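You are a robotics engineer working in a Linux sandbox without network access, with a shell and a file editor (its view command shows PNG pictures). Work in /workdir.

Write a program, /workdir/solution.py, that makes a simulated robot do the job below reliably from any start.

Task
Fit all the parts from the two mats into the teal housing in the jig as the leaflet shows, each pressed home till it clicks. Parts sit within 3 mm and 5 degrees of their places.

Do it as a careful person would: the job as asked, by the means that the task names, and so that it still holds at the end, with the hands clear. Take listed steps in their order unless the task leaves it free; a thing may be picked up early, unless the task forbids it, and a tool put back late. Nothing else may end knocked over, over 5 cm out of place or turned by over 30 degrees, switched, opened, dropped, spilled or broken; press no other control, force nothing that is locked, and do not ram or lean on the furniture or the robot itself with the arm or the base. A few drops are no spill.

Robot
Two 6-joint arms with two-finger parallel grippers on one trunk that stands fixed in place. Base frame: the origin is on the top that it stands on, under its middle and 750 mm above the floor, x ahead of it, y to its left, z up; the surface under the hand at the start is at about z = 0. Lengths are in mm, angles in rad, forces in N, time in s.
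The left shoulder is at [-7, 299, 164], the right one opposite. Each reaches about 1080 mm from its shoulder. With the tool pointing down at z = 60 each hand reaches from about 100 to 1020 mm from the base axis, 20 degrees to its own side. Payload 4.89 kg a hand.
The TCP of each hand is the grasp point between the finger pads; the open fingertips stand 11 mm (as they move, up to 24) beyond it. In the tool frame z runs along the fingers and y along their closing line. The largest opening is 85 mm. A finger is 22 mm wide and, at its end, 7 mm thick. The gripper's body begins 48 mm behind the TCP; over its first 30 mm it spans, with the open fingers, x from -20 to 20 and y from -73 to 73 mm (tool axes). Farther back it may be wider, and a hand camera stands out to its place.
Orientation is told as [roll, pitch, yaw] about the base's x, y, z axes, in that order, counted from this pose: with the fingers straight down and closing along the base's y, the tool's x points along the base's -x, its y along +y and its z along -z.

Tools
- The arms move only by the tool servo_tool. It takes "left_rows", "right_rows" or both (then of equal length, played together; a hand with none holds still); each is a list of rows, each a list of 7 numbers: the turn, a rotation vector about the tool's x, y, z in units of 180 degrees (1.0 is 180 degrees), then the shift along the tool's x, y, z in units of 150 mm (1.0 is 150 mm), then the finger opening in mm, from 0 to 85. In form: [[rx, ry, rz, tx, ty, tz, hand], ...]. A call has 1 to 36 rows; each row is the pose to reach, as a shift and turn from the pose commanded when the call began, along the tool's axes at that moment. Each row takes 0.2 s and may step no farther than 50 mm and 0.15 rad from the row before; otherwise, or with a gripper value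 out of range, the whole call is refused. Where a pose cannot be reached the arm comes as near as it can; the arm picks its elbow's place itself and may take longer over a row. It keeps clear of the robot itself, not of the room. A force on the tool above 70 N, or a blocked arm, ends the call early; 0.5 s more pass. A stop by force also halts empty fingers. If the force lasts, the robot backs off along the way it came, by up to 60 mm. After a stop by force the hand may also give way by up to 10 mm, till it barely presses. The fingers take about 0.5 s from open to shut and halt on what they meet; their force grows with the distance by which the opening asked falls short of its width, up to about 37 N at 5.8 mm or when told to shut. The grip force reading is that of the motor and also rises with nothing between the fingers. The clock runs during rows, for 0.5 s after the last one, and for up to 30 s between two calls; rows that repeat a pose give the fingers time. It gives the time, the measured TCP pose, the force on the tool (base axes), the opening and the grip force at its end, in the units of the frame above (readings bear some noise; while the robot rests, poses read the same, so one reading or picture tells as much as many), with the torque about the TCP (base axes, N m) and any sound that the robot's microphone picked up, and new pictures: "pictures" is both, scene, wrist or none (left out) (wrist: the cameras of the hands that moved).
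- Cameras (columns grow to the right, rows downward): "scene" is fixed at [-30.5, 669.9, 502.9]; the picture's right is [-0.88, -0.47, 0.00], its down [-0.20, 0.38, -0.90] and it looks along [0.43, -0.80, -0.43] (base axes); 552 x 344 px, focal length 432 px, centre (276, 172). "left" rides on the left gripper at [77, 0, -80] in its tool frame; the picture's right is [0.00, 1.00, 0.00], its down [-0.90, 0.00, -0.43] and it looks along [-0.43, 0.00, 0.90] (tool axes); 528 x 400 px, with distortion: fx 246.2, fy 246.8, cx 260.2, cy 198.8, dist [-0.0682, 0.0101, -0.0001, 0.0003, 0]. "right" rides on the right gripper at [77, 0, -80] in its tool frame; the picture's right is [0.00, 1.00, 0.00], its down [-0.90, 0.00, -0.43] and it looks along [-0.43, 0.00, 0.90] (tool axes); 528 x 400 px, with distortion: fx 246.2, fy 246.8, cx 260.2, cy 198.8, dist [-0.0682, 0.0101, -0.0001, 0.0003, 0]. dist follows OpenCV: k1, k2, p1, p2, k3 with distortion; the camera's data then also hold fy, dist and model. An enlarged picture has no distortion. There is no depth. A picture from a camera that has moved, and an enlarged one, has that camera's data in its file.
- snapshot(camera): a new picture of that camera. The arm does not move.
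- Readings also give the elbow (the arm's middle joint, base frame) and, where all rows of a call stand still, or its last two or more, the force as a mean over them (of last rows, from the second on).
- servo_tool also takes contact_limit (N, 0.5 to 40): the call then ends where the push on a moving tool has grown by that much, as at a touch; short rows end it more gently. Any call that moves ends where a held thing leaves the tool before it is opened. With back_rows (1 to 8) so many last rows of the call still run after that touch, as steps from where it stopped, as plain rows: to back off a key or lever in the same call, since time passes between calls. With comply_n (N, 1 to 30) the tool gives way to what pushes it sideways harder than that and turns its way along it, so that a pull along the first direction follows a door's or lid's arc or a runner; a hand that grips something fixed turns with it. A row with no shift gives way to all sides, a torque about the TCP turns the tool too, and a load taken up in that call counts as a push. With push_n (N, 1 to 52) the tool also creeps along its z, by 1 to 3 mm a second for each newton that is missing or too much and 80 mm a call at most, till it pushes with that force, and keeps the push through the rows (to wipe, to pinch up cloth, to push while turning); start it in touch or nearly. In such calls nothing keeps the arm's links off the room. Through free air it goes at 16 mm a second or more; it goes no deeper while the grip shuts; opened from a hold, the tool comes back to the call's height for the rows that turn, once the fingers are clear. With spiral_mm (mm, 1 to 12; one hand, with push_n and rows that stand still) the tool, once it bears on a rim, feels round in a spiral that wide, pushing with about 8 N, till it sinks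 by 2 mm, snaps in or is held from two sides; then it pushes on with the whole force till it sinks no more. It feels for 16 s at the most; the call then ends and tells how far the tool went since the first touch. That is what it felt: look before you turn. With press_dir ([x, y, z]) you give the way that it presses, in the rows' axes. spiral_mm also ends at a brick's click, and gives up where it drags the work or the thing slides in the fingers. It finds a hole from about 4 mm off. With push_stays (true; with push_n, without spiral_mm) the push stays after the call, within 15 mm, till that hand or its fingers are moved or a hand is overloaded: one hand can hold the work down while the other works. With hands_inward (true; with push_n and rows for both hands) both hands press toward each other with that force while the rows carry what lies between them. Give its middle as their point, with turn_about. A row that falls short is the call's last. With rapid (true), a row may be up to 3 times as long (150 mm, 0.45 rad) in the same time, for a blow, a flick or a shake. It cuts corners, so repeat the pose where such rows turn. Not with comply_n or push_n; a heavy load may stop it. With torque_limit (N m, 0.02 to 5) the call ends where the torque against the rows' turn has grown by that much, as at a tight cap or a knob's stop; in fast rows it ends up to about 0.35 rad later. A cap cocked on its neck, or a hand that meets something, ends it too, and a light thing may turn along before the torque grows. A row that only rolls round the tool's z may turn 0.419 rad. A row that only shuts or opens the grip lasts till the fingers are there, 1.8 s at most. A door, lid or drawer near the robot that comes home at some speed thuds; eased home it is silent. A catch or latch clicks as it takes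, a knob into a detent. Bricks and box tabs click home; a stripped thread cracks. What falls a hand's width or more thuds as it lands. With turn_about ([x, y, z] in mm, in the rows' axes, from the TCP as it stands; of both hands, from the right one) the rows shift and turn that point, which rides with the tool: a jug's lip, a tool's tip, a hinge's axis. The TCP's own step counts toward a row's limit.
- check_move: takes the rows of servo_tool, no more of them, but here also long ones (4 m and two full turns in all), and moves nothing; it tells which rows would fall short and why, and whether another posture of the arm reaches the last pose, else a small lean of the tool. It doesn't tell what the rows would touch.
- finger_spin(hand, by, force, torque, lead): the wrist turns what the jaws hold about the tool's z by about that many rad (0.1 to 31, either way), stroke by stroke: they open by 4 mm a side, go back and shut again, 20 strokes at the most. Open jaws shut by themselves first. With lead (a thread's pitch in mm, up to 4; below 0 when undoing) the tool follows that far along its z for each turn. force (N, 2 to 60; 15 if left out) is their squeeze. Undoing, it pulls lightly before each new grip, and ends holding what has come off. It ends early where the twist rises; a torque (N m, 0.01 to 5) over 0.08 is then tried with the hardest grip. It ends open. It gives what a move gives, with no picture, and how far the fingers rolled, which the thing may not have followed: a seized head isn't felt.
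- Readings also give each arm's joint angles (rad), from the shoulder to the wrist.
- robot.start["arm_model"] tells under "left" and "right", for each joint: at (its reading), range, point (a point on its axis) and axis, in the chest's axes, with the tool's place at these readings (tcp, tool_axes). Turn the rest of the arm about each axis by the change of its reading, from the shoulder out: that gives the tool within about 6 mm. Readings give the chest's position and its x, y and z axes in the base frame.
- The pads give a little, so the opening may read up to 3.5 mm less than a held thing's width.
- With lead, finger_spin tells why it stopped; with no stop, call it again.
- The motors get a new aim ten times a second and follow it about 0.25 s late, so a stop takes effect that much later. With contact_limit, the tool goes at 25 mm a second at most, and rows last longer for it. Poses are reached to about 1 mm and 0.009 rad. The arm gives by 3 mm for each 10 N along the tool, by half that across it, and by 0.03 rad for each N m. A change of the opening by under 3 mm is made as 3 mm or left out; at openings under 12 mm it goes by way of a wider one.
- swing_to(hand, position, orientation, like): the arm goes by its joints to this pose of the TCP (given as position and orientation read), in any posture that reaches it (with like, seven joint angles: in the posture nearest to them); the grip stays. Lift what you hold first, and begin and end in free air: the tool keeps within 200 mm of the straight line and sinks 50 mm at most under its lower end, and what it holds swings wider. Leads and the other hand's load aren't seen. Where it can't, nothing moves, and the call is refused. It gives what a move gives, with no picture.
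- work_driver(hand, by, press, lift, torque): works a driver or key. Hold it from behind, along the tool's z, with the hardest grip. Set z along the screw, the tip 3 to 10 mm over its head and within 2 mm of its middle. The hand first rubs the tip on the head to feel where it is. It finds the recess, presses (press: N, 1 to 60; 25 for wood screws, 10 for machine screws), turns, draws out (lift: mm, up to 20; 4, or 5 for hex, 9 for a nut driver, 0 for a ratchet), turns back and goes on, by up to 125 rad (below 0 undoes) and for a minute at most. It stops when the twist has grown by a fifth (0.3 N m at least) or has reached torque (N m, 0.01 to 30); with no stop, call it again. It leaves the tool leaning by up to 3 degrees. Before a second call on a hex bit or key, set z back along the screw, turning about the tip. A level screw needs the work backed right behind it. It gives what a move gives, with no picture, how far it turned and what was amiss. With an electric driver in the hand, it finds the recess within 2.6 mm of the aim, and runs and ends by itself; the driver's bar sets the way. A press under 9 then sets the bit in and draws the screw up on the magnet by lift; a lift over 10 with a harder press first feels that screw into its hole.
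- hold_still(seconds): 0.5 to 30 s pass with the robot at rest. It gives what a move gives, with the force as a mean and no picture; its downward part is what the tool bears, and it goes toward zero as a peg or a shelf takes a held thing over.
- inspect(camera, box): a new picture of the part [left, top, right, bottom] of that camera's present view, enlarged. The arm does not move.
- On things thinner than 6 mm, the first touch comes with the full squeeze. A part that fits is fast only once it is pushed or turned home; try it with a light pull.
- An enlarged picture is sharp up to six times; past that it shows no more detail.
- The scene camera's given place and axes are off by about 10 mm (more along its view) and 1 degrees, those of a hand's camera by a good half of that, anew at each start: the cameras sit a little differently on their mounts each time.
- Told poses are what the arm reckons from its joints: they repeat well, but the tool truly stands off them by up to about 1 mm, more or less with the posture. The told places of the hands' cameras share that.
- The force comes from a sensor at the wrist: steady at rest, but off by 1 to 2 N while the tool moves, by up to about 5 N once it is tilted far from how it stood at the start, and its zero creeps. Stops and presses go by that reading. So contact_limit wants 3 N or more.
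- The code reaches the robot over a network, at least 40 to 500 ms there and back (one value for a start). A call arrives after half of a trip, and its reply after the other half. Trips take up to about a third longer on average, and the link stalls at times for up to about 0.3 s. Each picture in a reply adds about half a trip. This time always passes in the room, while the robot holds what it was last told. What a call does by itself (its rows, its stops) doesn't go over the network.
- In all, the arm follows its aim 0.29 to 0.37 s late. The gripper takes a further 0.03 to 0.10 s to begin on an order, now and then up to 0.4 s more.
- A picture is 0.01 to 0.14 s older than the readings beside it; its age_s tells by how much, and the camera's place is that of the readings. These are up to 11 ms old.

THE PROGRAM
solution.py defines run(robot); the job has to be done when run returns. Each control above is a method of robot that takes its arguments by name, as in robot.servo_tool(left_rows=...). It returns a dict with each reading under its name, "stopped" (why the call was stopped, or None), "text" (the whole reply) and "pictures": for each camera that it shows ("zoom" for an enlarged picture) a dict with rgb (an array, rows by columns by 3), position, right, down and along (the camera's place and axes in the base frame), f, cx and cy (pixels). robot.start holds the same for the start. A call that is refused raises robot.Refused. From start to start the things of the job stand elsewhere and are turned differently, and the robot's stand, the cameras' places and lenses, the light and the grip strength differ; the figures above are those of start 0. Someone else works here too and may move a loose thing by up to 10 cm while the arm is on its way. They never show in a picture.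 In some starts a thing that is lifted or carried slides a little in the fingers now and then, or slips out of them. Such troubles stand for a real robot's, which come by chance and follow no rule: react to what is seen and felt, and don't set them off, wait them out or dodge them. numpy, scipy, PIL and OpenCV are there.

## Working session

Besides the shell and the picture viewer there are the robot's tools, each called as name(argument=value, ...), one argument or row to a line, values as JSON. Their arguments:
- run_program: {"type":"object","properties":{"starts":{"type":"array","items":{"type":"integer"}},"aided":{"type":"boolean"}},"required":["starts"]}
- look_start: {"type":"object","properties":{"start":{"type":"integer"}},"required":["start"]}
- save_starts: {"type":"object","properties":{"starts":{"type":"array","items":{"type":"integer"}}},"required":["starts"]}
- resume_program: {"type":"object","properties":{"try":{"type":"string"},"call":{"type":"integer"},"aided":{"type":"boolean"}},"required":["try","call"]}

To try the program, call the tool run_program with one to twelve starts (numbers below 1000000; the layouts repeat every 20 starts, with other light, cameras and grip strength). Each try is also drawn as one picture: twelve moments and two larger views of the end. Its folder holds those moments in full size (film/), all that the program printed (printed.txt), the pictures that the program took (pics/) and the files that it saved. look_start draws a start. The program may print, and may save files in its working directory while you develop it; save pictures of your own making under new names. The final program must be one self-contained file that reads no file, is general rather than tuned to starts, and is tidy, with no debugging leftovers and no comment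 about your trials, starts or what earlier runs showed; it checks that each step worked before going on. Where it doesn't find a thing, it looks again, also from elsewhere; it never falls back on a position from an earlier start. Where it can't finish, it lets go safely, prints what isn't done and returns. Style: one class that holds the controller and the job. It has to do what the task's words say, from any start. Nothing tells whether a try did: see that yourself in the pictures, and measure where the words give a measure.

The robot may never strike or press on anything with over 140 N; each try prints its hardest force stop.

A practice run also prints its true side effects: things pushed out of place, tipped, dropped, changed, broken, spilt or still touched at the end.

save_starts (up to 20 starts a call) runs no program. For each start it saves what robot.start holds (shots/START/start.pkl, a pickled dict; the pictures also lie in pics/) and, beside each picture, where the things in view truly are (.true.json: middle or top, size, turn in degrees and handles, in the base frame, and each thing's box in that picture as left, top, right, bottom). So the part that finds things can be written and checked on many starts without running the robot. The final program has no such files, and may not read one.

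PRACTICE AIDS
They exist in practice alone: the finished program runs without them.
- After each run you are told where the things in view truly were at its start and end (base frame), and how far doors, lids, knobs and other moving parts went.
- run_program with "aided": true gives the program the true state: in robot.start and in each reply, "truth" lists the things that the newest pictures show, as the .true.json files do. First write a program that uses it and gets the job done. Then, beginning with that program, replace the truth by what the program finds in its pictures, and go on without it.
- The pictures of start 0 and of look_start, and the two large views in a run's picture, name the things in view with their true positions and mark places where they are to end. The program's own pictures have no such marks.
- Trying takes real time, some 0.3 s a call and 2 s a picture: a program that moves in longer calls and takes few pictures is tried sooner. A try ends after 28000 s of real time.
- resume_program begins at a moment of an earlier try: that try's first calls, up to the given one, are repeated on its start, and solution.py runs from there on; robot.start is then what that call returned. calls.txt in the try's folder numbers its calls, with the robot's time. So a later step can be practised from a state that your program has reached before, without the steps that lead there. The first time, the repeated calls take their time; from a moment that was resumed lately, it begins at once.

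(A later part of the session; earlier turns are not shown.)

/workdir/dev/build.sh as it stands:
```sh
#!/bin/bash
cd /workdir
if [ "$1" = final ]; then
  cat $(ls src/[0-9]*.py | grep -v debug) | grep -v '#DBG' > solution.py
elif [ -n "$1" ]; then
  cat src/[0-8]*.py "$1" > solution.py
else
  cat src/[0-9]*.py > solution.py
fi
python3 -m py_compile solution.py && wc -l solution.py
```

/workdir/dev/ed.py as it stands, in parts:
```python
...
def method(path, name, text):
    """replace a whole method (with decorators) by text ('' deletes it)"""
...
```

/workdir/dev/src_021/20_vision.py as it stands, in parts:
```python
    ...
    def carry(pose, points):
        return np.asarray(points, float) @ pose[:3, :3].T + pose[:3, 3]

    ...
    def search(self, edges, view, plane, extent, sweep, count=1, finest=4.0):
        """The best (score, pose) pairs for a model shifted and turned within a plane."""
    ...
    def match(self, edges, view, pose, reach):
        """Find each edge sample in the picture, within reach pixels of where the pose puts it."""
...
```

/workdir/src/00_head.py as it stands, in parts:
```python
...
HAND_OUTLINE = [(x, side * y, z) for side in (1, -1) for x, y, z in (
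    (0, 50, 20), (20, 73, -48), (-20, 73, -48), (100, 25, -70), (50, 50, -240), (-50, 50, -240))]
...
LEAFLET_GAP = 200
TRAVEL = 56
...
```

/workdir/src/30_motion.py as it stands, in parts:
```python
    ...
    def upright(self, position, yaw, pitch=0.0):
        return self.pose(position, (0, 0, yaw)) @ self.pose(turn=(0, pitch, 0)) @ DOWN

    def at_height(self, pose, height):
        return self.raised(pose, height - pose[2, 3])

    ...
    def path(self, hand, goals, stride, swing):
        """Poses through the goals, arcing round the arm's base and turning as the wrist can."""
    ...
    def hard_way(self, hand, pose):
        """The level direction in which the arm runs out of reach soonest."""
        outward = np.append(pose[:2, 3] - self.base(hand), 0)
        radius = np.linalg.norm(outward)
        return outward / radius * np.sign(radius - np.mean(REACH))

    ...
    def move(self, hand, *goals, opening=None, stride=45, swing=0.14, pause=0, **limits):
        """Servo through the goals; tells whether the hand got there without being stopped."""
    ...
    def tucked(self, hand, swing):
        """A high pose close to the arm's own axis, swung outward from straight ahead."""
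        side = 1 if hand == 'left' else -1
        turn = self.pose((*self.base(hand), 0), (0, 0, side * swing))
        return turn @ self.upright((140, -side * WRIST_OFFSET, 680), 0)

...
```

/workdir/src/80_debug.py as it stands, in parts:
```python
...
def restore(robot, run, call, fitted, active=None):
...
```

```bash
cd /workdir; cat > dev/drops.py <<'EOF'
import sys,glob,re
for run in sorted(glob.glob('/workdir/runs/%s*'%sys.argv[1])):
    txt=open(run+'/log.txt').read()
    if 'DROP' not in txt: continue
    print('##',run[-14:])
    for blk in txt.split('== ')[1:]:
        name=re.match(r'[a-z\- ]+',blk).group().strip()
        ok='True' in (re.findall(r'RESULT.*',blk) or ['?'])[0]
        if ok and len(sys.argv)<3: continue
        out=[]
        for l in blk.split('DROP')[-1].split('\n')[1:]:
            w=l.replace('[',' ').replace(']',' ').split()
            if not w: continue
            if w[0]=='peaks': out.append('|P'+w[1][:4] if len(w)>1 else '|P')
            elif w[0]=='look': out.append('L%s'%w[3][1:] if float(w[3])<1 else 'L1'); out[-1]+=w[1] if len(out)<3 else ''
            elif w[0]=='again': out.append('A'+w[3][1:])
            elif w[0]=='support': out.append('z%.1f'%float(w[1]))
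            elif w[0]=='short': out.append('s%.1f'%float(w[2]))
            elif w[0]=='grasp': out.append('w%s'%w[-1][:-3])
            elif w[0]=='grip': out.append('g%s/%s'%(w[1][:-1],w[2][:-3]))
            elif w[0]=='!' and 'left the' in l: out.append('LEFT')
            elif w[0] in('release','slid','press'): out.append(w[0][:3])
        print(' ',name,'OK' if ok else '',' '.join(out)[:230])
EOF
python3 dev/drops.py 024
```

```text
## ns/024_start11
  charging board  |P0.61 L.99#33 A.39 |P0.62 L.95 A.38 |P0.63 L.97 A.41 |P0.62 L.96 A.39
  main camera  |P0.65 L.47#81 L.40 L.41 L.36 L.52
  earpiece  |P0.78 L.98#92 A.76 z2.8 w10 s13.7 |P0.79 L.97 A.71 z3.6 w18 s12.9 |P0.79 L.97 A.74 z3.6 w10 s13.4 |P0.77 L1 A.95 z2.6 w18 s13.2
  selfie camera  |P0.65
  card reader  |P0.78 L.89#208 A.85 z3.8 w17 s8.1 |P0.79 L.86 A.94 z3.7 w16 s7.8 |P0.79 L.91 A.94 z3.4 w17 s8.6 |P0.77 L.83 A.94 z3.7 w16 s7.7
  battery  |P0.65 L.94#234 A.53 |P0.71 L.98 A.51 |P0.72 L.97 A.52 |P0.71 L.99 A.53
  charging coil  |P0.81 L.99#260 A.82 z11.1 w44 s0.6 g40.8/3 |P0.80 L1 A.82 z11.3 w40 s-0.2 g37.3/2 |P0.80 L1 A.85 z11.2 w44 s1.0 g41.3/4 LEFT |P0.79 L1 A.82 z11.2 w40 s0.2 g35.6/2 LEFT
  link board  |P0.70 L.48#286 L.61 L.68 L.59 L.64 L.77 L.57 L.64 L.57
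  short cover  |P0.86 L1#301 A.97 z5.9 w42 s6.9 |P0.87 L1 A.86 z6.2 w19 s2.0 g15.1/0 |P0.89 L1 A.00 z5.2 w42 s8.6 |P0.89 L1 A.96 z5.0 w19 s1.9 g14.9/0
  long cover  |P0.72 L.41#327 L.44
## ns/024_start12
  charging board  |P0.62 L.13#33
  earpiece  |P0.76 L.95#73 A.26 |P0.70 L.97 A.33 |P0.70 L.97 A.19 |P0.71 L.90 A.21
  selfie camera  |P0.64 L.40#99 L.37
  buzzer  |P0.60 L.43#120 L.46 L.50 L.43 L.69 L.44
  side key  |P0.74 L1#154 A.00 z3.8 w34 s8.8 |P0.74 L1 A.97 z3.6 w34 s8.8 |P0.74 L1 A.97 z3.7 w12 s9.6 |P0.75 L1 A.98 z3.6 w34 s8.7
  shield can  |P0.78 L1#180 A.52 |P0.78 L1 A.05 |P0.79 L1 A.00 z3.6 w12 s3.0 |P0.78 L1 A.00 z3.0 w12 s3.1
  card reader  |P0.75 L.32#200 L.23 |P0.52 L.41 L.58 L.47 |P0.44 L.47 L.27 L.48 L.30 L.26 |P0.44 L.38 |P0.60 L.38 L.48 L.56 L.47 L.55 L.45 L.56 L.52 |P0.49 L.53 L.53 L.53 L.56 L.56 L.48 L.61 L.64 L.56 L.47 |P0.61 L.33 L.39 L.50 L.45 L.61 L.35 |P
  link board  |P0.76 L.86#333 A.00 z-1.5 w9 s13.1 |P0.75 L.89 A.00 z-1.2 w9 s13.2 |P0.75 L.86 A.00 z-2.6 w9 s15.6 |P0.75 L.89 A.00 z-2.2 w9 s15.2
  long cover  |P0.84 L.72#382 L1 A.00 z6.5 w62 s8.0 |P0.85 L.72 L1 A.93 z7.6 w20 s5.6 |P0.84 L.72 L.99 A.00 z7.3 w62 s0.5 g58.4/3 |P0.65 L.42 L.33 L.95 A.97 z6.0 w20 s7.3
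## ns/024_start14
  wide-angle camera  |P0.52 L.31#55 L.32 L.34 L.44
  selfie camera  |P0.66 L.85#89 A.69 z2.6 w11 s0.2 g5.9/0 |P0.64
  loudspeaker  |P0.83 L.28#135 |P0.56 L.44 L.57 L.47 L.40 L.44 L.44 |P0.57 L.54 L.51 L.65 L.54 L.44 L.46 L.62 L.54 |P0.54 L.61 L.53 L.37 L.62 L.60 L.44 L.32 |P0.63 L.65 L.51 L.47 L.60 L.47 L.74 L.72 L.37 |P0.52 L.41 L.41 L.53 L.54 L.51 L.24 |P0.
  aerial  |P0.59 L1#264 A.21 |P0.54 L1 A.19 |P0.53 L1 A.22 |P0.55 L1 A.20
  side key  |P0.77 L1#290 A.94 z3.1 w34 s8.7 |P0.78 L1 A.96 z3.1 w34 s8.7 |P0.78 L1 A.00 z3.1 w12 s9.5 |P0.78 L1 A.95 z3.6 w34 s8.3
  link board  |P0.78 L.89#366 A.00 z-1.3 w9 s3.0 g4.5/0 |P0.78 L.89 A.00 z-1.1 w9 s3.3 g0.0/32 LEFT |P0.79 L.89 A.00 z-1.1 w9 s2.7 g2.5/0 |P0.78 L.89 A.00 z-1.3 w9 s3.1 g0.0/32 LEFT
  short cover  |P0.91 L1#392 A.00 z2.5 w42 s1.5 g38.1/1 |P0.90 L1 A.00 z2.8 w19 s2.1 g14.3/0 |P0.91 L.99 A.00 z3.1 w42 s0.6 g38.9/5 LEFT |P0.90 L1 A.00 z3.5 w19 s2.0 g14.8/0
  long cover  |P0.81 L1#418 A.00 z3.4 w62 s0.4 g59.1/10 LEFT |P0.83 L1 A.93 z3.6 w20 s4.0 |P0.83 L1 A.99 z3.2 w62 s0.4 g59.1/11 LEFT |P0.83 L1 A.94 z3.0 w20 s2.1 g16.0/0
## ns/024_start17
  mainboard  |P0.45 L.98#50 A.56 |P0.49 L.98 A.55 |P0.50 L.99 A.47 |P0.50 L.98 A.53
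  earpiece  |P0.60 L.41#98 L.45 L.50 L.52 L.52
  headphone socket  |P0.69 L.52#121 L.54 L.32 L.34 L.40 L.40
  side key  |P0.40 L.39#166
  shield can  |P0.75 L1#173 A.00 z3.0 w12 s1.2 g6.1/6 LEFT |P0.75 L1 A.61 z3.5 w12 s0.9 g12.0/16 rel L1 pre L1 sli pre L1 sli pre L1 sli pre L1 sli pre L1 sli pre L1 sli pre L1 sli pre L1 sli pre |P0.74 L1 A.68 z12.6 w12 s3.1 |P0.73 L1 L1 pre L
  card reader  |P0.78 L.94#217 A.94 z11.5 w17 s0.4 g16.8/15 rel L.86 pre L.85 sli pre L.88 sli pre L.82 sli pre L.82 sli pre L.82 sli pre L.83 sli pre L.85 sli pre L.82 sli pre |P0.76 L.77 L.91 A.94 z11.6 w17 s7.6 |P0.75 L.76 L.94 L.80 sli L.83 
  battery  |P0.71 L.91#263 A.45 |P0.68 L.90 A.45 |P0.69 L.90 A.45 |P0.69 L.90 A.49
  charging coil  |P0.73 L.93#289 A.57 |P0.76 L.93 A.52 |P0.77 L.97 A.53 |P0.77 L.94 A.55
  link board  |P0.63 L.73#315 L.68 L.61 L.48 L.59 L.64 L.64 L.70 L.57 L.27
  long cover  |P0.68 L1#348 A.80 z0.2 w62 s5.1 |P0.75 L.97 A.75 z1.0 w20 s1.7 g16.3/0 |P0.76 L.99 A.84 z0.2 w62 s4.8 |P0.74 L.97 A.76 z1.0 w20 s2.1 g16.8/0
## uns/024_start9
  wide-angle camera  |P0.54 L.33#61 L.38 L.36 L.41
  main camera  |P0.68 L.95#71 A.97 z0.1 w18 s4.1 |P0.70 L.90 A.62 z0.2 w18 s4.1 |P0.72 L.94 A.90 z0.6 w18 s4.0 |P0.72 L.94 A.53
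  earpiece  |P0.82 L.98#97 A.95 z3.4 w10 s-0.2 g10.1/13 LEFT |P0.65 L.41 L.43 L.52 L.43 L.38
  selfie camera  |P0.62 L.45#114
  buzzer  |P0.54 L.52#133 L.44 L.54 L.61 L.63 L.63 L.33
  loudspeaker  |P0.87 L1#146 A.94 z0.1 w16 s3.0 |P0.87 L1 A.97 z0.8 w21 s7.8 |P0.86 L1 A.94 z0.4 w16 s2.8 |P0.86 L1 A.00 z-0.2 w21 s8.2
  aerial  |P0.67 L1#172 A.94 z3.2 w33 s0.2 g33.1/14 LEFT |P0.70 L1 A.99 z3.1 w33 s9.6 |P0.68 L1 A.98 z2.9 w33 s8.4 |P0.68 L1 A.81 z4.1 w12 s8.8
  shield can  |P0.66 L.64#209 L.57 L.30 L.43
  card reader  |P0.74 L.85#219 A.94 z0.1 w17 s3.3 |P0.74 L.82 A.92 z0.1 w16 s3.2 |P0.75 L.82 A.91 z0.3 w17 s3.0 |P0.73 L.79 A.92 z-0.4 w16 s3.5
  link board  |P0.65 L.57#268 L.52 L.68 L.64 L.45 L.59 L.61 L.46
  short cover  |P0.80 L1#282 A.00 z8.0 w42 s4.0 |P0.84 L.99 A.95 z7.8 w19 s0.5 g19.1/13 rel L.97 sli L.37 L.32 |P0.61 L.58 L.42 L.53 L.31 L.35 L.63 L.54
  long cover  |P0.82 L1#311 A.89 z3.5 w62 s8.4 |P0.84 L.97 A.00 z3.1 w20 s9.8 |P0.84 L1 A.89 z3.5 w62 s8.3 |P0.83 L.97 A.00 z2.6 w20 s10.1
```

```bash
cd /workdir; sed -e 's/  */ /g' -e 's/\[ /[/g' runs/024_start15/log.txt | cut -c1-140 > /tmp/l15.txt; sed -n '/cal right/,/== mainboard/p' /tmp/l15.txt | head -40;  grep -e '^==' -e slid -e '^ !' -e grasp /tmp/l15.txt | cut -c1-70 | tail -n +3| tr '\n' ';'
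```

```text
 cal right 0 0.93 [308.08 537.08 2.85]
 cal right 1 0.99 [305.44 532.51 1.38]
 cal right 1 0.96 [305.16 534.6 1.01]
 cal right 0 0.98 [308.63 538.59 3.06]
 cal right -1 0.99 [313.92 535.33 2.35]
 cal right -1 0.97 [312.87 534.13 2.1 ]
 offsets [-0.89 3.24 -10.93] [12.74 0.08 4.2 0.46] [308.24 530.36 11.49] [0.68 1.45 -1.94] 0.64 0.32
 touch [299.5 532. 35.4] deg[0.5 173.9 25.5] 10.05 4.10
mat [224.35 768.4 3. ]
mat [261.83 277.4 3. ]
== charging board 190.10 c110
 peaks 0.61(153,330) 0.35(149,835) 0.34(162,331) 0.34(339,363)
 look #26 c113 0.87 [154.15 331.24 14.11] deg[0.7 -2.4 8.8]
 peaks 0.60(153,331) 0.33(338,363) 0.31(343,361) 0.31(161,332)
 peaks 0.34(149,835) 0.33(227,582) 0.30(196,707) 0.30(233,786)
 peaks 0.63(153,331) 0.35(162,331) 0.34(345,361) 0.34(339,363)
 peaks 0.41(243,556) 0.38(243,549) 0.36(363,556) 0.36(250,549)
 look #43 c224 0.45 [244.1 556.54 10.76] deg[-0.4 2.5 91.5]
 peaks 0.37(243,554) 0.37(248,549) 0.34(242,516) 0.33(231,555)
 peaks 0.42(243,555) 0.40(244,550) 0.39(451,470) 0.38(250,549)
 look #52 c239 0.41 [244.19 556.45 11.07] deg[0.7 0.3 91.5]
 look #53 c242 0.40 [246.31 549.92 11.33] deg[-10.2 15.3 -88.4]
 peaks 0.39(244,556) 0.37(248,548) 0.33(240,546) 0.32(242,515)
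 peaks 0.40(244,550) 0.40(244,555) 0.39(364,556) 0.38(250,549)
 peaks 0.31(148,836) 0.30(239,776) 0.30(196,707) 0.30(231,697)
 peaks 0.34(235,783) 0.33(237,776) 0.33(245,775) 0.33(249,789)
 peaks 0.62(154,330) 0.32(163,328) 0.30(160,324) 0.29(153,325)
 peaks 0.34(346,362) 0.32(341,363) 0.30(339,357) 0.29(344,353)
RESULT charging board False
== mainboard 474.50 c308
== mainboard 474.50 c308; grasp [0. 0. 19.8] deg[0. 0. 90.] 26.00;== wide-angle camera 533.40 c342; grasp [0. 0. 20.25] deg[0. 0. 90.] 14.00;== main camera 587.90 c377; grasp [0. 0. 20.15] deg[0. 0. 90.] 18.00;== earpiece 639.40 c410; grasp [0. 0. 20.22] deg[0. 0. 90.] 10.00;== selfie camera 707.80 c451; grasp [-6. 0. 20.26] deg[0. 0. 0.] 11.00; slid [-0.46 -0.23 0.66] deg[0.3 -0. -0.2] [1.7 1.7 1.7] ;== headphone socket 829.70 c511; grasp [0. 0. 20.22] deg[0. 0. 90.] 15.00;== buzzer 888.90 c547; grasp [-0. -2.34 20.84] deg[-6.7 6.7 89.8] 10.00;== loudspeaker 948.80 c591; grasp [0. 1.36 20.9 ] deg[-13.5 13.5 89.3] 16.00;== aerial 1020.00 c667; grasp [-2.33 0. 20.91] deg[0. 8.6 0. ] 12.50;== side key 1095.80 c738; grasp [1.39 0. 20.98] deg[0. 17.2 0. ] 12.50;== shield can 1174.00 c809; grasp [0. 0. 20.3] deg[0. 0. 0.] 12.00;== card reader 1230.10 c845; grasp [-2. 0. 20.18] deg[0. 0. 0.] 17.00;== battery 1283.30 c878; grasp [-0. -4. 11.12] deg[0. 0. 90.] 73.00;== charging coil 1338.10 c913; grasp [0. 0. 17.81] deg[0. 0. 90.] 44.00;== link board 1399.60 c950; grasp [5.03 0. 20.4 ] deg[0. 25.8 0. ] 9.00; slid [0.01 0.05 0.41] deg[-0.1 -0.1 0.4] [0.7 1.5 3.6] ;== short cover 1546.70 c1068; grasp [-0. -1.34 20.82] deg[13.5 -13.5 89.3] 19.30;== long cover 1635.90 c1148; grasp [-0.42 0. 15.14] deg[26.9 -0. 178. ] 62.00;
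```

```bash
cd /workdir; cat > dev/e4.py <<'EOF'

def run(robot):
    self, P = restore(robot, '024_start15', 113, 0)
    hand, part = 'right', P['charging board']
    pose = self.pose((154, 331, 14.3), (0, 0, np.radians(8.8)))
    home = self.housings[hand] @ part.home
    def raw(goal):
        rows = self.rows(hand, self.path(hand, [self.at_height(goal, 120), goal], 400, 1.2), 40)
        t = robot.check_move(**rows)['text']
        return t
    print(raw(pose @ self.upright((0, 0, 20), 0))[:600])
    print(raw(home @ self.upright((0, 0, 20), np.pi / 2))[:600])
    for name, frame in (('pick', pose), ('home', home)):
        for quarter in range(4):
            out = []
            for pitch in (-.6, -.45, -.3, -.15, 0, .15, .3, .45, .6):
                grasp = self.upright((0, 0, -3.8), quarter * np.pi / 2, pitch) @ self.pose((6 * np.sign(pitch), 0, -23))
                g = frame @ grasp
                a = 'fall short' not in raw(g)
                b = a and 'fall short' not in raw(self.pose(10 * self.hard_way(hand, g) - (0, 0, 12)) @ g)
                out.append('%5.2f%s' % (pitch, '.+#'[a + b]))
            print(name, quarter, *out)
EOF
dev/build.sh dev/e4.py
```

```text
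1209 solution.py
```

resume_program(
  try="024_start15",
  call=113,
)

```text
start 15: the program ran to its end; ended at 235 s after 76 calls; force stops 0; side effects: none; picture: runs/025_start15/film.png
truly, at the start (base frame, mm): main camera middle [294.0, 672.0, 15.0], turned -104.0 degrees; wide-angle camera middle [308.0, 724.0, 14.0], turned -104.0 degrees; earpiece speaker middle [321.0, 774.0, 14.0], turned -104.0 degrees; selfie camera middle [333.0, 821.0, 14.0], turned -104.0 degrees; headphone socket middle [258.0, 842.0, 14.0], turned -104.0 degrees; mainboard middle [342.0, 360.0, 13.0], turned -81.0 degrees; battery pack middle [211.0, 703.0, 14.0], turned -104.0 degrees; side key module middle [261.0, 315.0, 13.0], turned -81.0 degrees; aerial module middle [269.0, 268.0, 13.0], turned -81.0 degrees; buzzer motor middle [130.0, 772.0, 13.0], turned -104.0 degrees; loudspeaker middle [116.0, 718.0, 14.0], turned -104.0 degrees; card reader middle [352.0, 292.0, 12.0], turned -81.0 degrees; shield can middle [360.0, 239.0, 12.0], turned -81.0 degrees; charging coil middle [242.0, 782.0, 12.0], turned -104.0 degrees; link board middle [244.0, 361.0, 12.0], turned -81.0 degrees; short cover plate middle [172.0, 251.0, 12.0], turned -81.0 degrees
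truly, at the end (base frame, mm): main camera middle [294.0, 672.0, 15.0], turned -104.0 degrees; wide-angle camera middle [308.0, 724.0, 14.0], turned -104.0 degrees; earpiece speaker middle [321.0, 774.0, 14.0], turned -104.0 degrees; selfie camera middle [333.0, 821.0, 14.0], turned -104.0 degrees; headphone socket middle [258.0, 842.0, 14.0], turned -104.0 degrees; mainboard middle [342.0, 360.0, 13.0], turned -81.0 degrees; battery pack middle [211.0, 703.0, 14.0], turned -104.0 degrees; side key module middle [261.0, 315.0, 13.0], turned -81.0 degrees; aerial module middle [269.0, 268.0, 13.0], turned -81.0 degrees; buzzer motor middle [130.0, 772.0, 13.0], turned -104.0 degrees; loudspeaker middle [116.0, 718.0, 14.0], turned -104.0 degrees; charging board middle [154.0, 331.0, 14.0], turned -81.0 degrees; card reader middle [352.0, 292.0, 12.0], turned -81.0 degrees; shield can middle [360.0, 239.0, 12.0], turned -81.0 degrees; charging coil middle [242.0, 782.0, 12.0], turned -104.0 degrees; link board middle [244.0, 361.0, 12.0], turned -81.0 degrees
right hand would fall short: row 1, 2 (row 1: the arm would meet the other arm; short by 13.0 mm and 0.017 rad; no clear posture reaches the last pose from here)
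right hand would fall short: row 2, 3 (row 2: the arm would meet the other arm; short by 62.0 mm and 0.471 rad; no clear posture reaches the last pose from here; it does with the tool turned by [0.524, 0.0, 0.0] rad about the base axes)
pick 0 -0.60. -0.45. -0.30. -0.15.  0.00.  0.15.  0.30.  0.45.  0.60.
pick 1 -0.60. -0.45. -0.30. -0.15.  0.00.  0.15.  0.30.  0.45.  0.60.
pick 2 -0.60. -0.45. -0.30. -0.15.  0.00.  0.15.  0.30.  0.45.  0.60.
pick 3 -0.60. -0.45. -0.30. -0.15.  0.00.  0.15.  0.30.  0.45.  0.60.
home 0 -0.60. -0.45. -0.30. -0.15.  0.00.  0.15.  0.30.  0.45.  0.60.
home 1 -0.60# -0.45. -0.30. -0.15.  0.00.  0.15.  0.30.  0.45.  0.60.
home 2 -0.60. -0.45. -0.30. -0.15.  0.00.  0.15.  0.30.  0.45.  0.60.
home 3 -0.60. -0.45. -0.30. -0.15.  0.00.  0.15.  0.30.  0.45.  0.60#
```

```bash
cd /workdir; cat > dev/e4.py <<'EOF'

def run(robot):
    import re
    self, P = restore(robot, '024_start15', 113, 0)
    hand, part = 'right', P['charging board']
    pose = self.pose((154, 331, 14.3), (0, 0, np.radians(8.8)))
    home = self.housings[hand] @ part.home
    self.move(hand, self.upright((300, 200, 150), np.pi / 2), opening=40)
    def raw(goal):
        rows = self.rows(hand, self.path(hand, [self.at_height(goal, 56), goal], 400, 1.2), 40)
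        t = robot.check_move(**rows)['text']
        m = re.search(r'short by ([0-9.]+) mm', t)
        return ('%3.0f%s' % (float(m.group(1)), 'o' if 'other arm' in t else '?')) if m else '  ok'
    for swing in (2.85, -2.3, -1.6):
        self.move('left', self.tucked('left', swing), swing=0.135) if swing > 0 else self.move('left', self.tucked('left', 0), self.tucked('left', swing), swing=0.135)
        print('swing', swing, self.reading['left_joint angles'], self.reading['left_elbow'], self.reading['stopped'])
        for name, frame in (('pick', pose), ('home', home)):
            for quarter in range(4):
                out = []
                for pitch in (-.6, -.45, -.3, -.15, 0, .15, .3, .45, .6):
                    grasp = self.upright((0, 0, -3.8), quarter * np.pi / 2, pitch) @ self.pose((6 * np.sign(pitch), 0, -23))
                    out.append(raw(frame @ grasp))
                print(name, quarter, *out)
EOF
dev/build.sh dev/e4.py
```

```text
1210 solution.py
```

resume_program(
  try="024_start15",
  call=113,
)

```text
start 15: the program ran to its end; ended at 319 s after 221 calls; force stops 0; side effects: none; picture: runs/026_start15/film.png
truly, at the start (base frame, mm): main camera middle [294.0, 672.0, 15.0], turned -104.0 degrees; wide-angle camera middle [308.0, 724.0, 14.0], turned -104.0 degrees; earpiece speaker middle [321.0, 774.0, 14.0], turned -104.0 degrees; selfie camera middle [333.0, 821.0, 14.0], turned -104.0 degrees; headphone socket middle [258.0, 842.0, 14.0], turned -104.0 degrees; mainboard middle [342.0, 360.0, 13.0], turned -81.0 degrees; battery pack middle [211.0, 703.0, 14.0], turned -104.0 degrees; side key module middle [261.0, 315.0, 13.0], turned -81.0 degrees; aerial module middle [269.0, 268.0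, 13.0], turned -81.0 degrees; buzzer motor middle [130.0, 772.0, 13.0], turned -104.0 degrees; loudspeaker middle [116.0, 718.0, 14.0], turned -104.0 degrees; card reader middle [352.0, 292.0, 12.0], turned -81.0 degrees; shield can middle [360.0, 239.0, 12.0], turned -81.0 degrees; charging coil middle [242.0, 782.0, 12.0], turned -104.0 degrees; link board middle [244.0, 361.0, 12.0], turned -81.0 degrees; short cover plate middle [172.0, 251.0, 12.0], turned -81.0 degrees
truly, at the end (base frame, mm): main camera middle [294.0, 672.0, 15.0], turned -104.0 degrees; wide-angle camera middle [308.0, 724.0, 14.0], turned -104.0 degrees; earpiece speaker middle [321.0, 774.0, 14.0], turned -104.0 degrees; selfie camera middle [333.0, 821.0, 14.0], turned -104.0 degrees; headphone socket middle [258.0, 842.0, 14.0], turned -104.0 degrees; mainboard middle [342.0, 360.0, 13.0], turned -81.0 degrees; battery pack middle [211.0, 703.0, 14.0], turned -104.0 degrees; side key module middle [261.0, 315.0, 13.0], turned -81.0 degrees; aerial module middle [269.0, 268.0, 13.0], turned -81.0 degrees; buzzer motor middle [130.0, 772.0, 13.0], turned -104.0 degrees; loudspeaker middle [116.0, 718.0, 14.0], turned -104.0 degrees; charging board middle [154.0, 331.0, 14.0], turned -81.0 degrees; shield can middle [360.0, 239.0, 12.0], turned -81.0 degrees; charging coil middle [242.0, 782.0, 12.0], turned -104.0 degrees; link board middle [244.0, 361.0, 12.0], turned -81.0 degrees; short cover plate middle [172.0, 251.0, 12.0], turned -81.0 degrees
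swing 2.85 [-2.843, -0.311, 0.0, 0.759, 0.454, 1.569, 0.005] [186.0, 388.2, 569.1] None
pick 0  38o  35o  28o  17o   7?   5?   4?   ok   ok
pick 1   ok   ok   4?   5?  24?  11o  22o  30o  43o
pick 2   ok   ok   3?   4?   3?   8o  17o  25o  33o
pick 3   7o  77o  69o  59o  48o  37o   5o   ok   ok
home 0 102o  95o  83o  49o  45?  56?  70?  82?  97?
home 1   ok   ok   ok   4?  45?  78? 109? 134? 161?
home 2  77?  69?  60?  52?  45?  52o  72o  79o  83o
home 3  64?  13?  74?  61?  43?   9?   8?   9?   6?
swing -2.3 [2.297, -0.309, 0.0, 0.754, 0.443, 1.567, -0.005] [140.0, 521.1, 569.1] None
pick 0  38o  34o  26o  13o   4?   5?   4?   ok   ok
pick 1   ok   ok   4?   5?  24?   7o  16o  24o  35o
pick 2   ok   ok   3?   4?  24?   6?  16o  24o  31o
pick 3   6o  76o  67o  55o  46o  31o   3?   ok   ok
home 0  98o  89o  26?  35?  45?  56?  70?  82?  97?
home 1   ok   ok   ok   4?  45?  78? 109? 134? 161?
home 2  77?  69?  60?  52?  45?  39?  31?  25?  56o
home 3  64?  13?  74?  61?  43?   9?   8?   9?   6?
swing -1.6 [1.613, -0.305, 0.0, 0.756, 0.449, 1.573, 0.009] [58.1, 548.1, 569.1] None
pick 0  40o  36o  28o  15o   4?   5?   4?   ok   ok
pick 1   ok   ok   4?   5?  24?   7o  16o  28o  38o
pick 2   ok   ok   3?   4?  24?   7o  16o  24o  32o
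pick 3   7o  77o  68o  57o  47o  34o   3?   ok   ok
home 0 100o  91o  26?  35?  45?  56?  70?  82?  97?
home 1   ok   ok   ok   4?  45?  78? 109? 134? 161?
home 2  77?  69?  60?  52?  45?  39?  31?  25?  56o
home 3  64?  13?  74?  61?  43?   9?   8?   9?   6?
```

```bash
cd /workdir; python3 - <<'EOF'
exec(open('dev/ed.py').read())
M='30_motion.py'; J='40_job.py'; H='00_head.py'
method(M,'reachable','')
method(M,'route','''
    def route(self, hand, goals, detour):
        """Waypoints that lead through the goals at travelling height, swerving off the bases."""
        waypoints = []
        for leg in zip([self.aims[hand], *goals], goals):
            start, end = (self.at_height(pose, max(TRAVEL, pose[2, 3])) for pose in leg)
            swerve = [self.pose((detour, 0, detour / 2)) @ pose for pose in (start, end) if detour]
            waypoints += [pose for pose in (start, *swerve, end)
                          if all(np.abs(pose - other).max() > 2 for other in leg)] + [leg[1]]
        return waypoints

    def plan(self, hand, *goals):
        """A route that the arm can follow with room to spare and clear of the leaflet, or None."""
        harder = [self.pose(10 * self.hard_way(hand, goal) - (0, 0, 12)) @ goal for goal in goals]
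        for detour in (0, 120):
            route = self.route(hand, goals, detour)
            outline = np.vstack([self.carry(pose, HAND_OUTLINE) for pose in route])
            if self.jig is not None and max(outline @ (1, 0, -0.4)) > self.jig[0, 3] + LEAFLET_GAP:
                continue
            poses = self.path(hand, self.route(hand, harder, detour), 400, 1.2)
            with suppress(self.robot.Refused):
                reply = self.robot.check_move(**self.rows(hand, poses, self.openings[hand]))
                if 'fall short' not in reply['text']:
                    return route
        return None
''')
method(M,'travel','''
    def travel(self, hand, goals, **options):
        """Go to the first of these goals that can be reached; gives its index, or None."""
        for index, goal in enumerate(goals):
            route = self.plan(hand, goal)
            if route:
                return index if self.move(hand, *route, pause=1, **options) else None
        return None
''')
EOF
grep -n "travel(\|reachable(\|route(" src/*.py
```

```text
src/30_motion.py:76:    def route(self, hand, goals, detour):
src/30_motion.py:90:            route = self.route(hand, goals, detour)
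src/30_motion.py:94:            poses = self.path(hand, self.route(hand, harder, detour), 400, 1.2)
src/30_motion.py:101:    def travel(self, hand, goals, **options):
src/30_motion.py:114:            if self.reachable(hand, *self.route(hand, leaned)):
src/30_motion.py:115:                return self.travel(hand, leaned, **options)
src/30_motion.py:171:            if self.reachable(hand, *self.route(hand, goal)):
src/30_motion.py:172:                return self.travel(hand, goal, **options)
src/40_job.py:196:            if self.reachable(hand, above, pose @ grasp, above,
src/40_job.py:233:        self.travel(hand, self.at_height(self.level(found.pose) @ held.grasp, TRAVEL),
src/40_job.py:295:        arrived = self.travel(hand, goal(9), stride=25) and self.holding()
src/40_job.py:328:            if self.reachable(hand, *self.route(hand, goal)):
src/40_job.py:330:                return goal if self.travel(hand, self.raised(goal, 12), opening=opening) else None
```

```bash
cd /workdir && cat src/00_head.py && cat dev/build.sh dev/ed.py
```

```text
"""Fits the phone parts from the two mats into the housing in the jig, in the leaflet's order.

Lengths are in mm. Every thing has its own frame: the housing's lies in the middle of its floor
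with x toward the camera end, a part's in the middle of its top face with the axes it has when
fitted. Things are located by fitting their drawn edges to enlarged hand-camera pictures.
"""
from functools import cache
from itertools import product
from types import SimpleNamespace as Record

import cv2
import numpy as np
from scipy.spatial.transform import Rotation

COLOURS = {
    'silver': (200, 200, 195), 'black': (40, 40, 40), 'grey': (140, 140, 142),
    'slate': (100, 102, 104), 'white': (235, 235, 225), 'gold': (225, 180, 80),
    'brass': (170, 135, 55), 'copper': (190, 110, 55), 'red': (175, 45, 40),
    'blue': (55, 85, 155), 'green': (50, 135, 80), 'cream': (190, 185, 140),
    'teal': (60, 160, 150),
}

# name, size, corner radius, colour, place of its underside in the housing, marks on its top.
# A mark is x, y, length, width, corner radius, colour (None: any) and height; a disc has a
# corner radius of half its length.
PARTS = [
    ('charging board', (28, 39, 3.4), 1.2, 'blue', (-63, -14.5, 0), [
        (5.5, 11.5, 7, 7, 0, 'black', 0.15), (9.5, -13, 5, 9, 0, 'black', 0.1),
        (-8, -12, 3.95, 3.95, 2, 'gold', 0.1), (-10, 4.3, 8, 8.8, 1.2, 'silver', 1.8)]),
    ('mainboard', (26, 46, 3.5), 1.2, 'green', (46, -11, 0), [
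        (0, 12, 16.7, 17.7, 0, 'white', 0.1), (0, 12, 15.5, 16.5, 0, 'green', 0),
        (0, -4.5, 20.6, 12.6, 0, 'gold', 0.1), (0, -4.5, 19.4, 11.4, 0, 'green', 0),
        (0, -4.5, 8, 8, 0, 'black', 0.15), (0, 12, 4, 12, 0, 'black', 0.1),
        (-8, -16.5, 5, 9, 0, 'black', 0.1)]),
    ('wide-angle camera', (14, 14, 6.3), 1.2, 'gold', (46, 24, 0), [
        (1.3, 0, 9.55, 9.55, 4.8, 'black', 0.1), (1.3, 0, 5.92, 5.92, 3, None, 0.15),
        (-5.5, 0, 2.2, 10, 0, 'black', 0.1)]),
    ('main camera', (18, 18, 7.2), 1.2, 'silver', (67, 24, 0), [
        (1.3, 0, 13.54, 13.54, 6.8, 'black', 0.1), (1.3, 0, 8.36, 8.36, 4.2, None, 0.15),
        (-7.5, 0, 2.2, 14, 0, 'black', 0.1)]),
    ('earpiece', (10, 18, 5), 1.2, 'black', (72, 1, 0), [
        (1.4, 0, 4.8, 14, 1.6, 'grey', 0.1), (-3.2, 3, 2.4, 3.2, 0.4, 'gold', 0.1),
        (-3.2, -3, 2.4, 3.2, 0.4, 'gold', 0.1)]),
    ('selfie camera', (11, 11, 5), 1.2, 'grey', (71.5, -16.5, 0), [
        (1.3, 0, 6.57, 6.57, 3.3, 'black', 0.1), (1.3, 0, 4.06, 4.06, 2.1, None, 0.15),
        (-4, 0, 2.2, 7, 0, 'black', 0.1)]),
    ('headphone socket', (15, 8, 5), 1.2, 'silver', (69.5, -29, 0), [
        (4.1, 0, 6, 5.2, 0.7, 'black', 0.1), (-5.4, 0, 2.6, 6.4, 0, 'black', 0.1)]),
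    ('buzzer', (10, 16, 4.6), 1.2, 'silver', (-53, 25, 0), [
        (0, 2.25, 7.2, 8.5, 0.8, 'grey', 0.1), (0, -5.25, 7.2, 3.5, 0.6, 'red', 0.1)]),
    ('loudspeaker', (16, 21, 5), 1.2, 'black', (-69, 22.5, 0), [
        (2.6, 0, 8.4, 17, 1.8, 'grey', 0.1), (-6.2, 3, 2.4, 3.2, 0.4, 'gold', 0.1),
        (-6.2, -3, 2.4, 3.2, 0.4, 'gold', 0.1)]),
    ('aerial', (33, 12.5, 3), 1.2, 'cream', (-27.5, -27.75, 0), [
        (12, 0, 4.75, 4.75, 2.4, 'brass', 0.1),
        *((x, 0, 1.4, 9, 0, 'copper', 0.1) for x in (5.7, -0.3, -6.3, -12.3)),
        *((x, 1.5, 1.4, 6, 0, 'copper', 0.1) for x in (2.7, -3.3, -9.3))]),
    ('side key', (34, 12.5, 3), 1.2, 'copper', (11, -27.75, 0), [
        (0, 4.2, 30, 2.4, 0, 'black', 0.1),
        *((x, -1.5, 5.9, 5.9, 3, 'silver', 0.2) for x in (11, 2, -11))]),
    ('shield can', (20, 12, 2.8), 1.2, 'copper', (46, -15.5, 3.5), [
        (6.25, 0, 4.5, 9, 0.5, 'black', 0.1)]),
    ('card reader', (16, 17, 3), 1.2, 'silver', (46, 1, 3.5), [
        (0, 0, 10, 12, 0, 'grey', 0.05), (0, 2.5, 5, 4, 0.6, 'gold', 0.1)]),
    ('battery', (73, 52, 5.6), 1.2, 'slate', (-7.5, 8, 0), [
        (31.5, 0, 8, 50, 0.5, 'gold', 0.1), (2, 0, 45, 41, 5, 'white', 0.1),
        (2, 0, 43.7, 39.7, 5, 'slate', 0)]),
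    ('charging coil', (44, 40, 1.5), 4.5, 'black', (-5.5, 8, 5.6), [
        (-3, 0, 34.7, 34.7, 17.4, 'copper', 0.1), (-3, 0, 16, 16, 8, 'black', 0),
        (19, -0.1, 3.5, 11.3, 0, 'gold', 0.1)]),
    ('link board', (98.6, 9, 1.2), 1, 'copper', (-7.75, -27.5, 3.5), [
        (45.5, 0, 7.6, 9, 0.8, 'silver', 1.5), (-45.5, 0, 7.6, 9, 0.8, 'blue', 1.5)]),
    ('short cover', (19.3, 42, 1.2), 2, 'silver', (69.7, -10, 5.5), [
        (-6.7, 15, 2.45, 2.45, 1.25, None, 0), (-7.1, -6, 2.45, 2.45, 1.25, None, 0),
        (1, -9.4, 6.7, 14.7, 1.5, 'black', 0.3)]),
    ('long cover', (20.7, 62, 1.2), 2, 'silver', (-69.2, 0, 5.5), [
        (6.2, 8.55, 2.45, 2.45, 1.25, None, 0), (-4.8, 8.55, 2.45, 2.45, 1.25, None, 0),
        (1, -13.9, 7.2, 21.8, 2, 'grey', 0.3)]),
]

HOUSING = (164, 78, 8)
HOUSING_FLOOR = 11.5
POCKET_PLAY = 0.6
RIB_TOP = 1.4
# What stands in the empty housing and around it, as x, y, length, width, corner radius and top,
# each drawn over the ones before it.
RELIEF = [
    (0, 0, 182, 92, 0, 3.2), (0, 0, 164, 78, 9.5, 8), (0, 0, 160.8, 74.8, 8, 0),
    (79.4, -10, 2, 42, 0, 5.5), (-79.4, 0, 2, 62, 0, 5.5),
    *((x, y, 3.2, 3.2, 1.6, 7.6) for x, y in ((63, 5), (62.6, -16), (-63, 8.6), (-74, 8.6))),
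]
RELIEF_SCALE, RELIEF_SPAN = 4, 130
JIG_PLATE = (0, 0, 192, 114, 4)
JIG_MARKS = [(86, 0, 8.5, 92, 0, 'red', 0), (-86, 0, 8.5, 92, 0, 'red', 0),
             (0, 0, 157, 70, 6, 'silver', 0)]
# The heights on which a loose part can lie: its stand, the mat, the table.
SUPPORTS = (11, 3, 0)

HANDS = ('left', 'right')
DOWN = np.diag([-1.0, 1.0, -1.0, 1.0])
TIP_REACH = ((0, 12, 20, 30, 40, 55, 70, 85), (23.6, 24.1, 23.9, 23.4, 22.3, 19.7, 16.0, 10.6))
WRIST_OFFSET = 135
REACH = (260, 880)
HAND_OUTLINE = [(x, side * y, z) for side in (1, -1) for x, y, z in (
    (0, 50, 20), (20, 73, -48), (-20, 73, -48), (100, 25, -70), (50, 50, -240), (-50, 50, -240))]
# The leaflet leans back from a line at least this far behind the housing's middle.
LEAFLET_GAP = 200
TRAVEL = 56
GRIP_DEPTH = 3.8
PITCHES = (0, 0.15, -0.15, 0.3, -0.3, 0.45, -0.45)
REST_HEIGHT = 1.2
PIXEL_NOISE = 0.3


class Assembler:
    """Controls both arms and carries out the leaflet's steps."""

    def __init__(self, robot):
        self.robot = robot
        self.reading = robot.start
        self.aims = {hand: self.tool(hand) for hand in HANDS}
        self.openings = {hand: min(85.0, self.reading[hand + '_opening']) for hand in HANDS}
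        self.lenses = {hand: robot.start['pictures'][hand] for hand in HANDS}
        self.mounts = {hand: np.linalg.inv(self.tool(hand)) @ self.camera_pose(self.lenses[hand])
                       for hand in HANDS}
        self.offsets = {hand: np.zeros(7) for hand in HANDS}
        self.jig = None
        self.housings = {}
        self.fitted = []
        self.parked = set()
        self.mats = []
        self.held = None
        self.clicked = False
        self.parts = [self.describe(*entry) for entry in PARTS]
        self.relief = np.zeros((2 * RELIEF_SCALE * RELIEF_SPAN,) * 2, np.float32)
        for *shape, top in RELIEF:
            self.stamp(self.relief, shape, top)

    def describe(self, name, size, corner, colour, place, marks):
        part = Record(name=name, size=np.array(size, float), corner=corner, place=place,
                      marks=marks, home=self.pose((*place[:2], place[2] + size[2])),
                      last_seen=None, failures=[])
        bevel = 0.25 * (size[2] > 2)
        sides = self.rim((0, 0, *size[:2], corner), (0, 0, 0), (-bevel, bevel - size[2]),
                         0.5 if bevel else 1.0)
        for x, y, length, width, _, _, height in marks:
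            under = np.all(2 * np.abs(sides[:, :2] - (x, y)) < (length + 0.1, width + 0.1), axis=1)
            sides[under, 2] += height
        inner = self.mark_edges(colour, marks)
        inner = inner[np.all(2 * np.abs(inner[:, :2]) < part.size[:2] - 0.1, axis=1)]
        part.edges = np.vstack([sides, inner])
        return part

#!/bin/bash
cd /workdir
if [ "$1" = final ]; then
  cat $(ls src/[0-9]*.py | grep -v debug) | grep -v '#DBG' > solution.py
elif [ -n "$1" ]; then
  cat src/[0-8]*.py "$1" > solution.py
else
  cat src/[0-9]*.py > solution.py
fi
python3 -m py_compile solution.py && wc -l solution.py
def sub(path, old, new, count=1):
    path='/workdir/src/'+path
    s=open(path).read()
    assert s.count(old)>=1, ('missing', old[:80])
    assert count!=1 or s.count(old)==1, ('ambiguous', old[:80])
    open(path,'w').write(s.replace(old,new))
def method(path, name, text):
    """replace a whole method (with decorators) by text ('' deletes it)"""
    import re
    path='/workdir/src/'+path
    L=open(path).read().split('\n')
    i=[k for k,l in enumerate(L) if l.startswith('    def %s('%name)]
    assert len(i)==1,(name,i)
    a=b=i[0]
    while L[a-1].startswith('    @'): a-=1
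    b+=1
    while b<len(L) and (L[b].startswith('        ') or L[b]==''): b+=1
    L[a:b]=(text.strip('\n').split('\n')+['']) if text else []
    open(path,'w').write('\n'.join(L))
```

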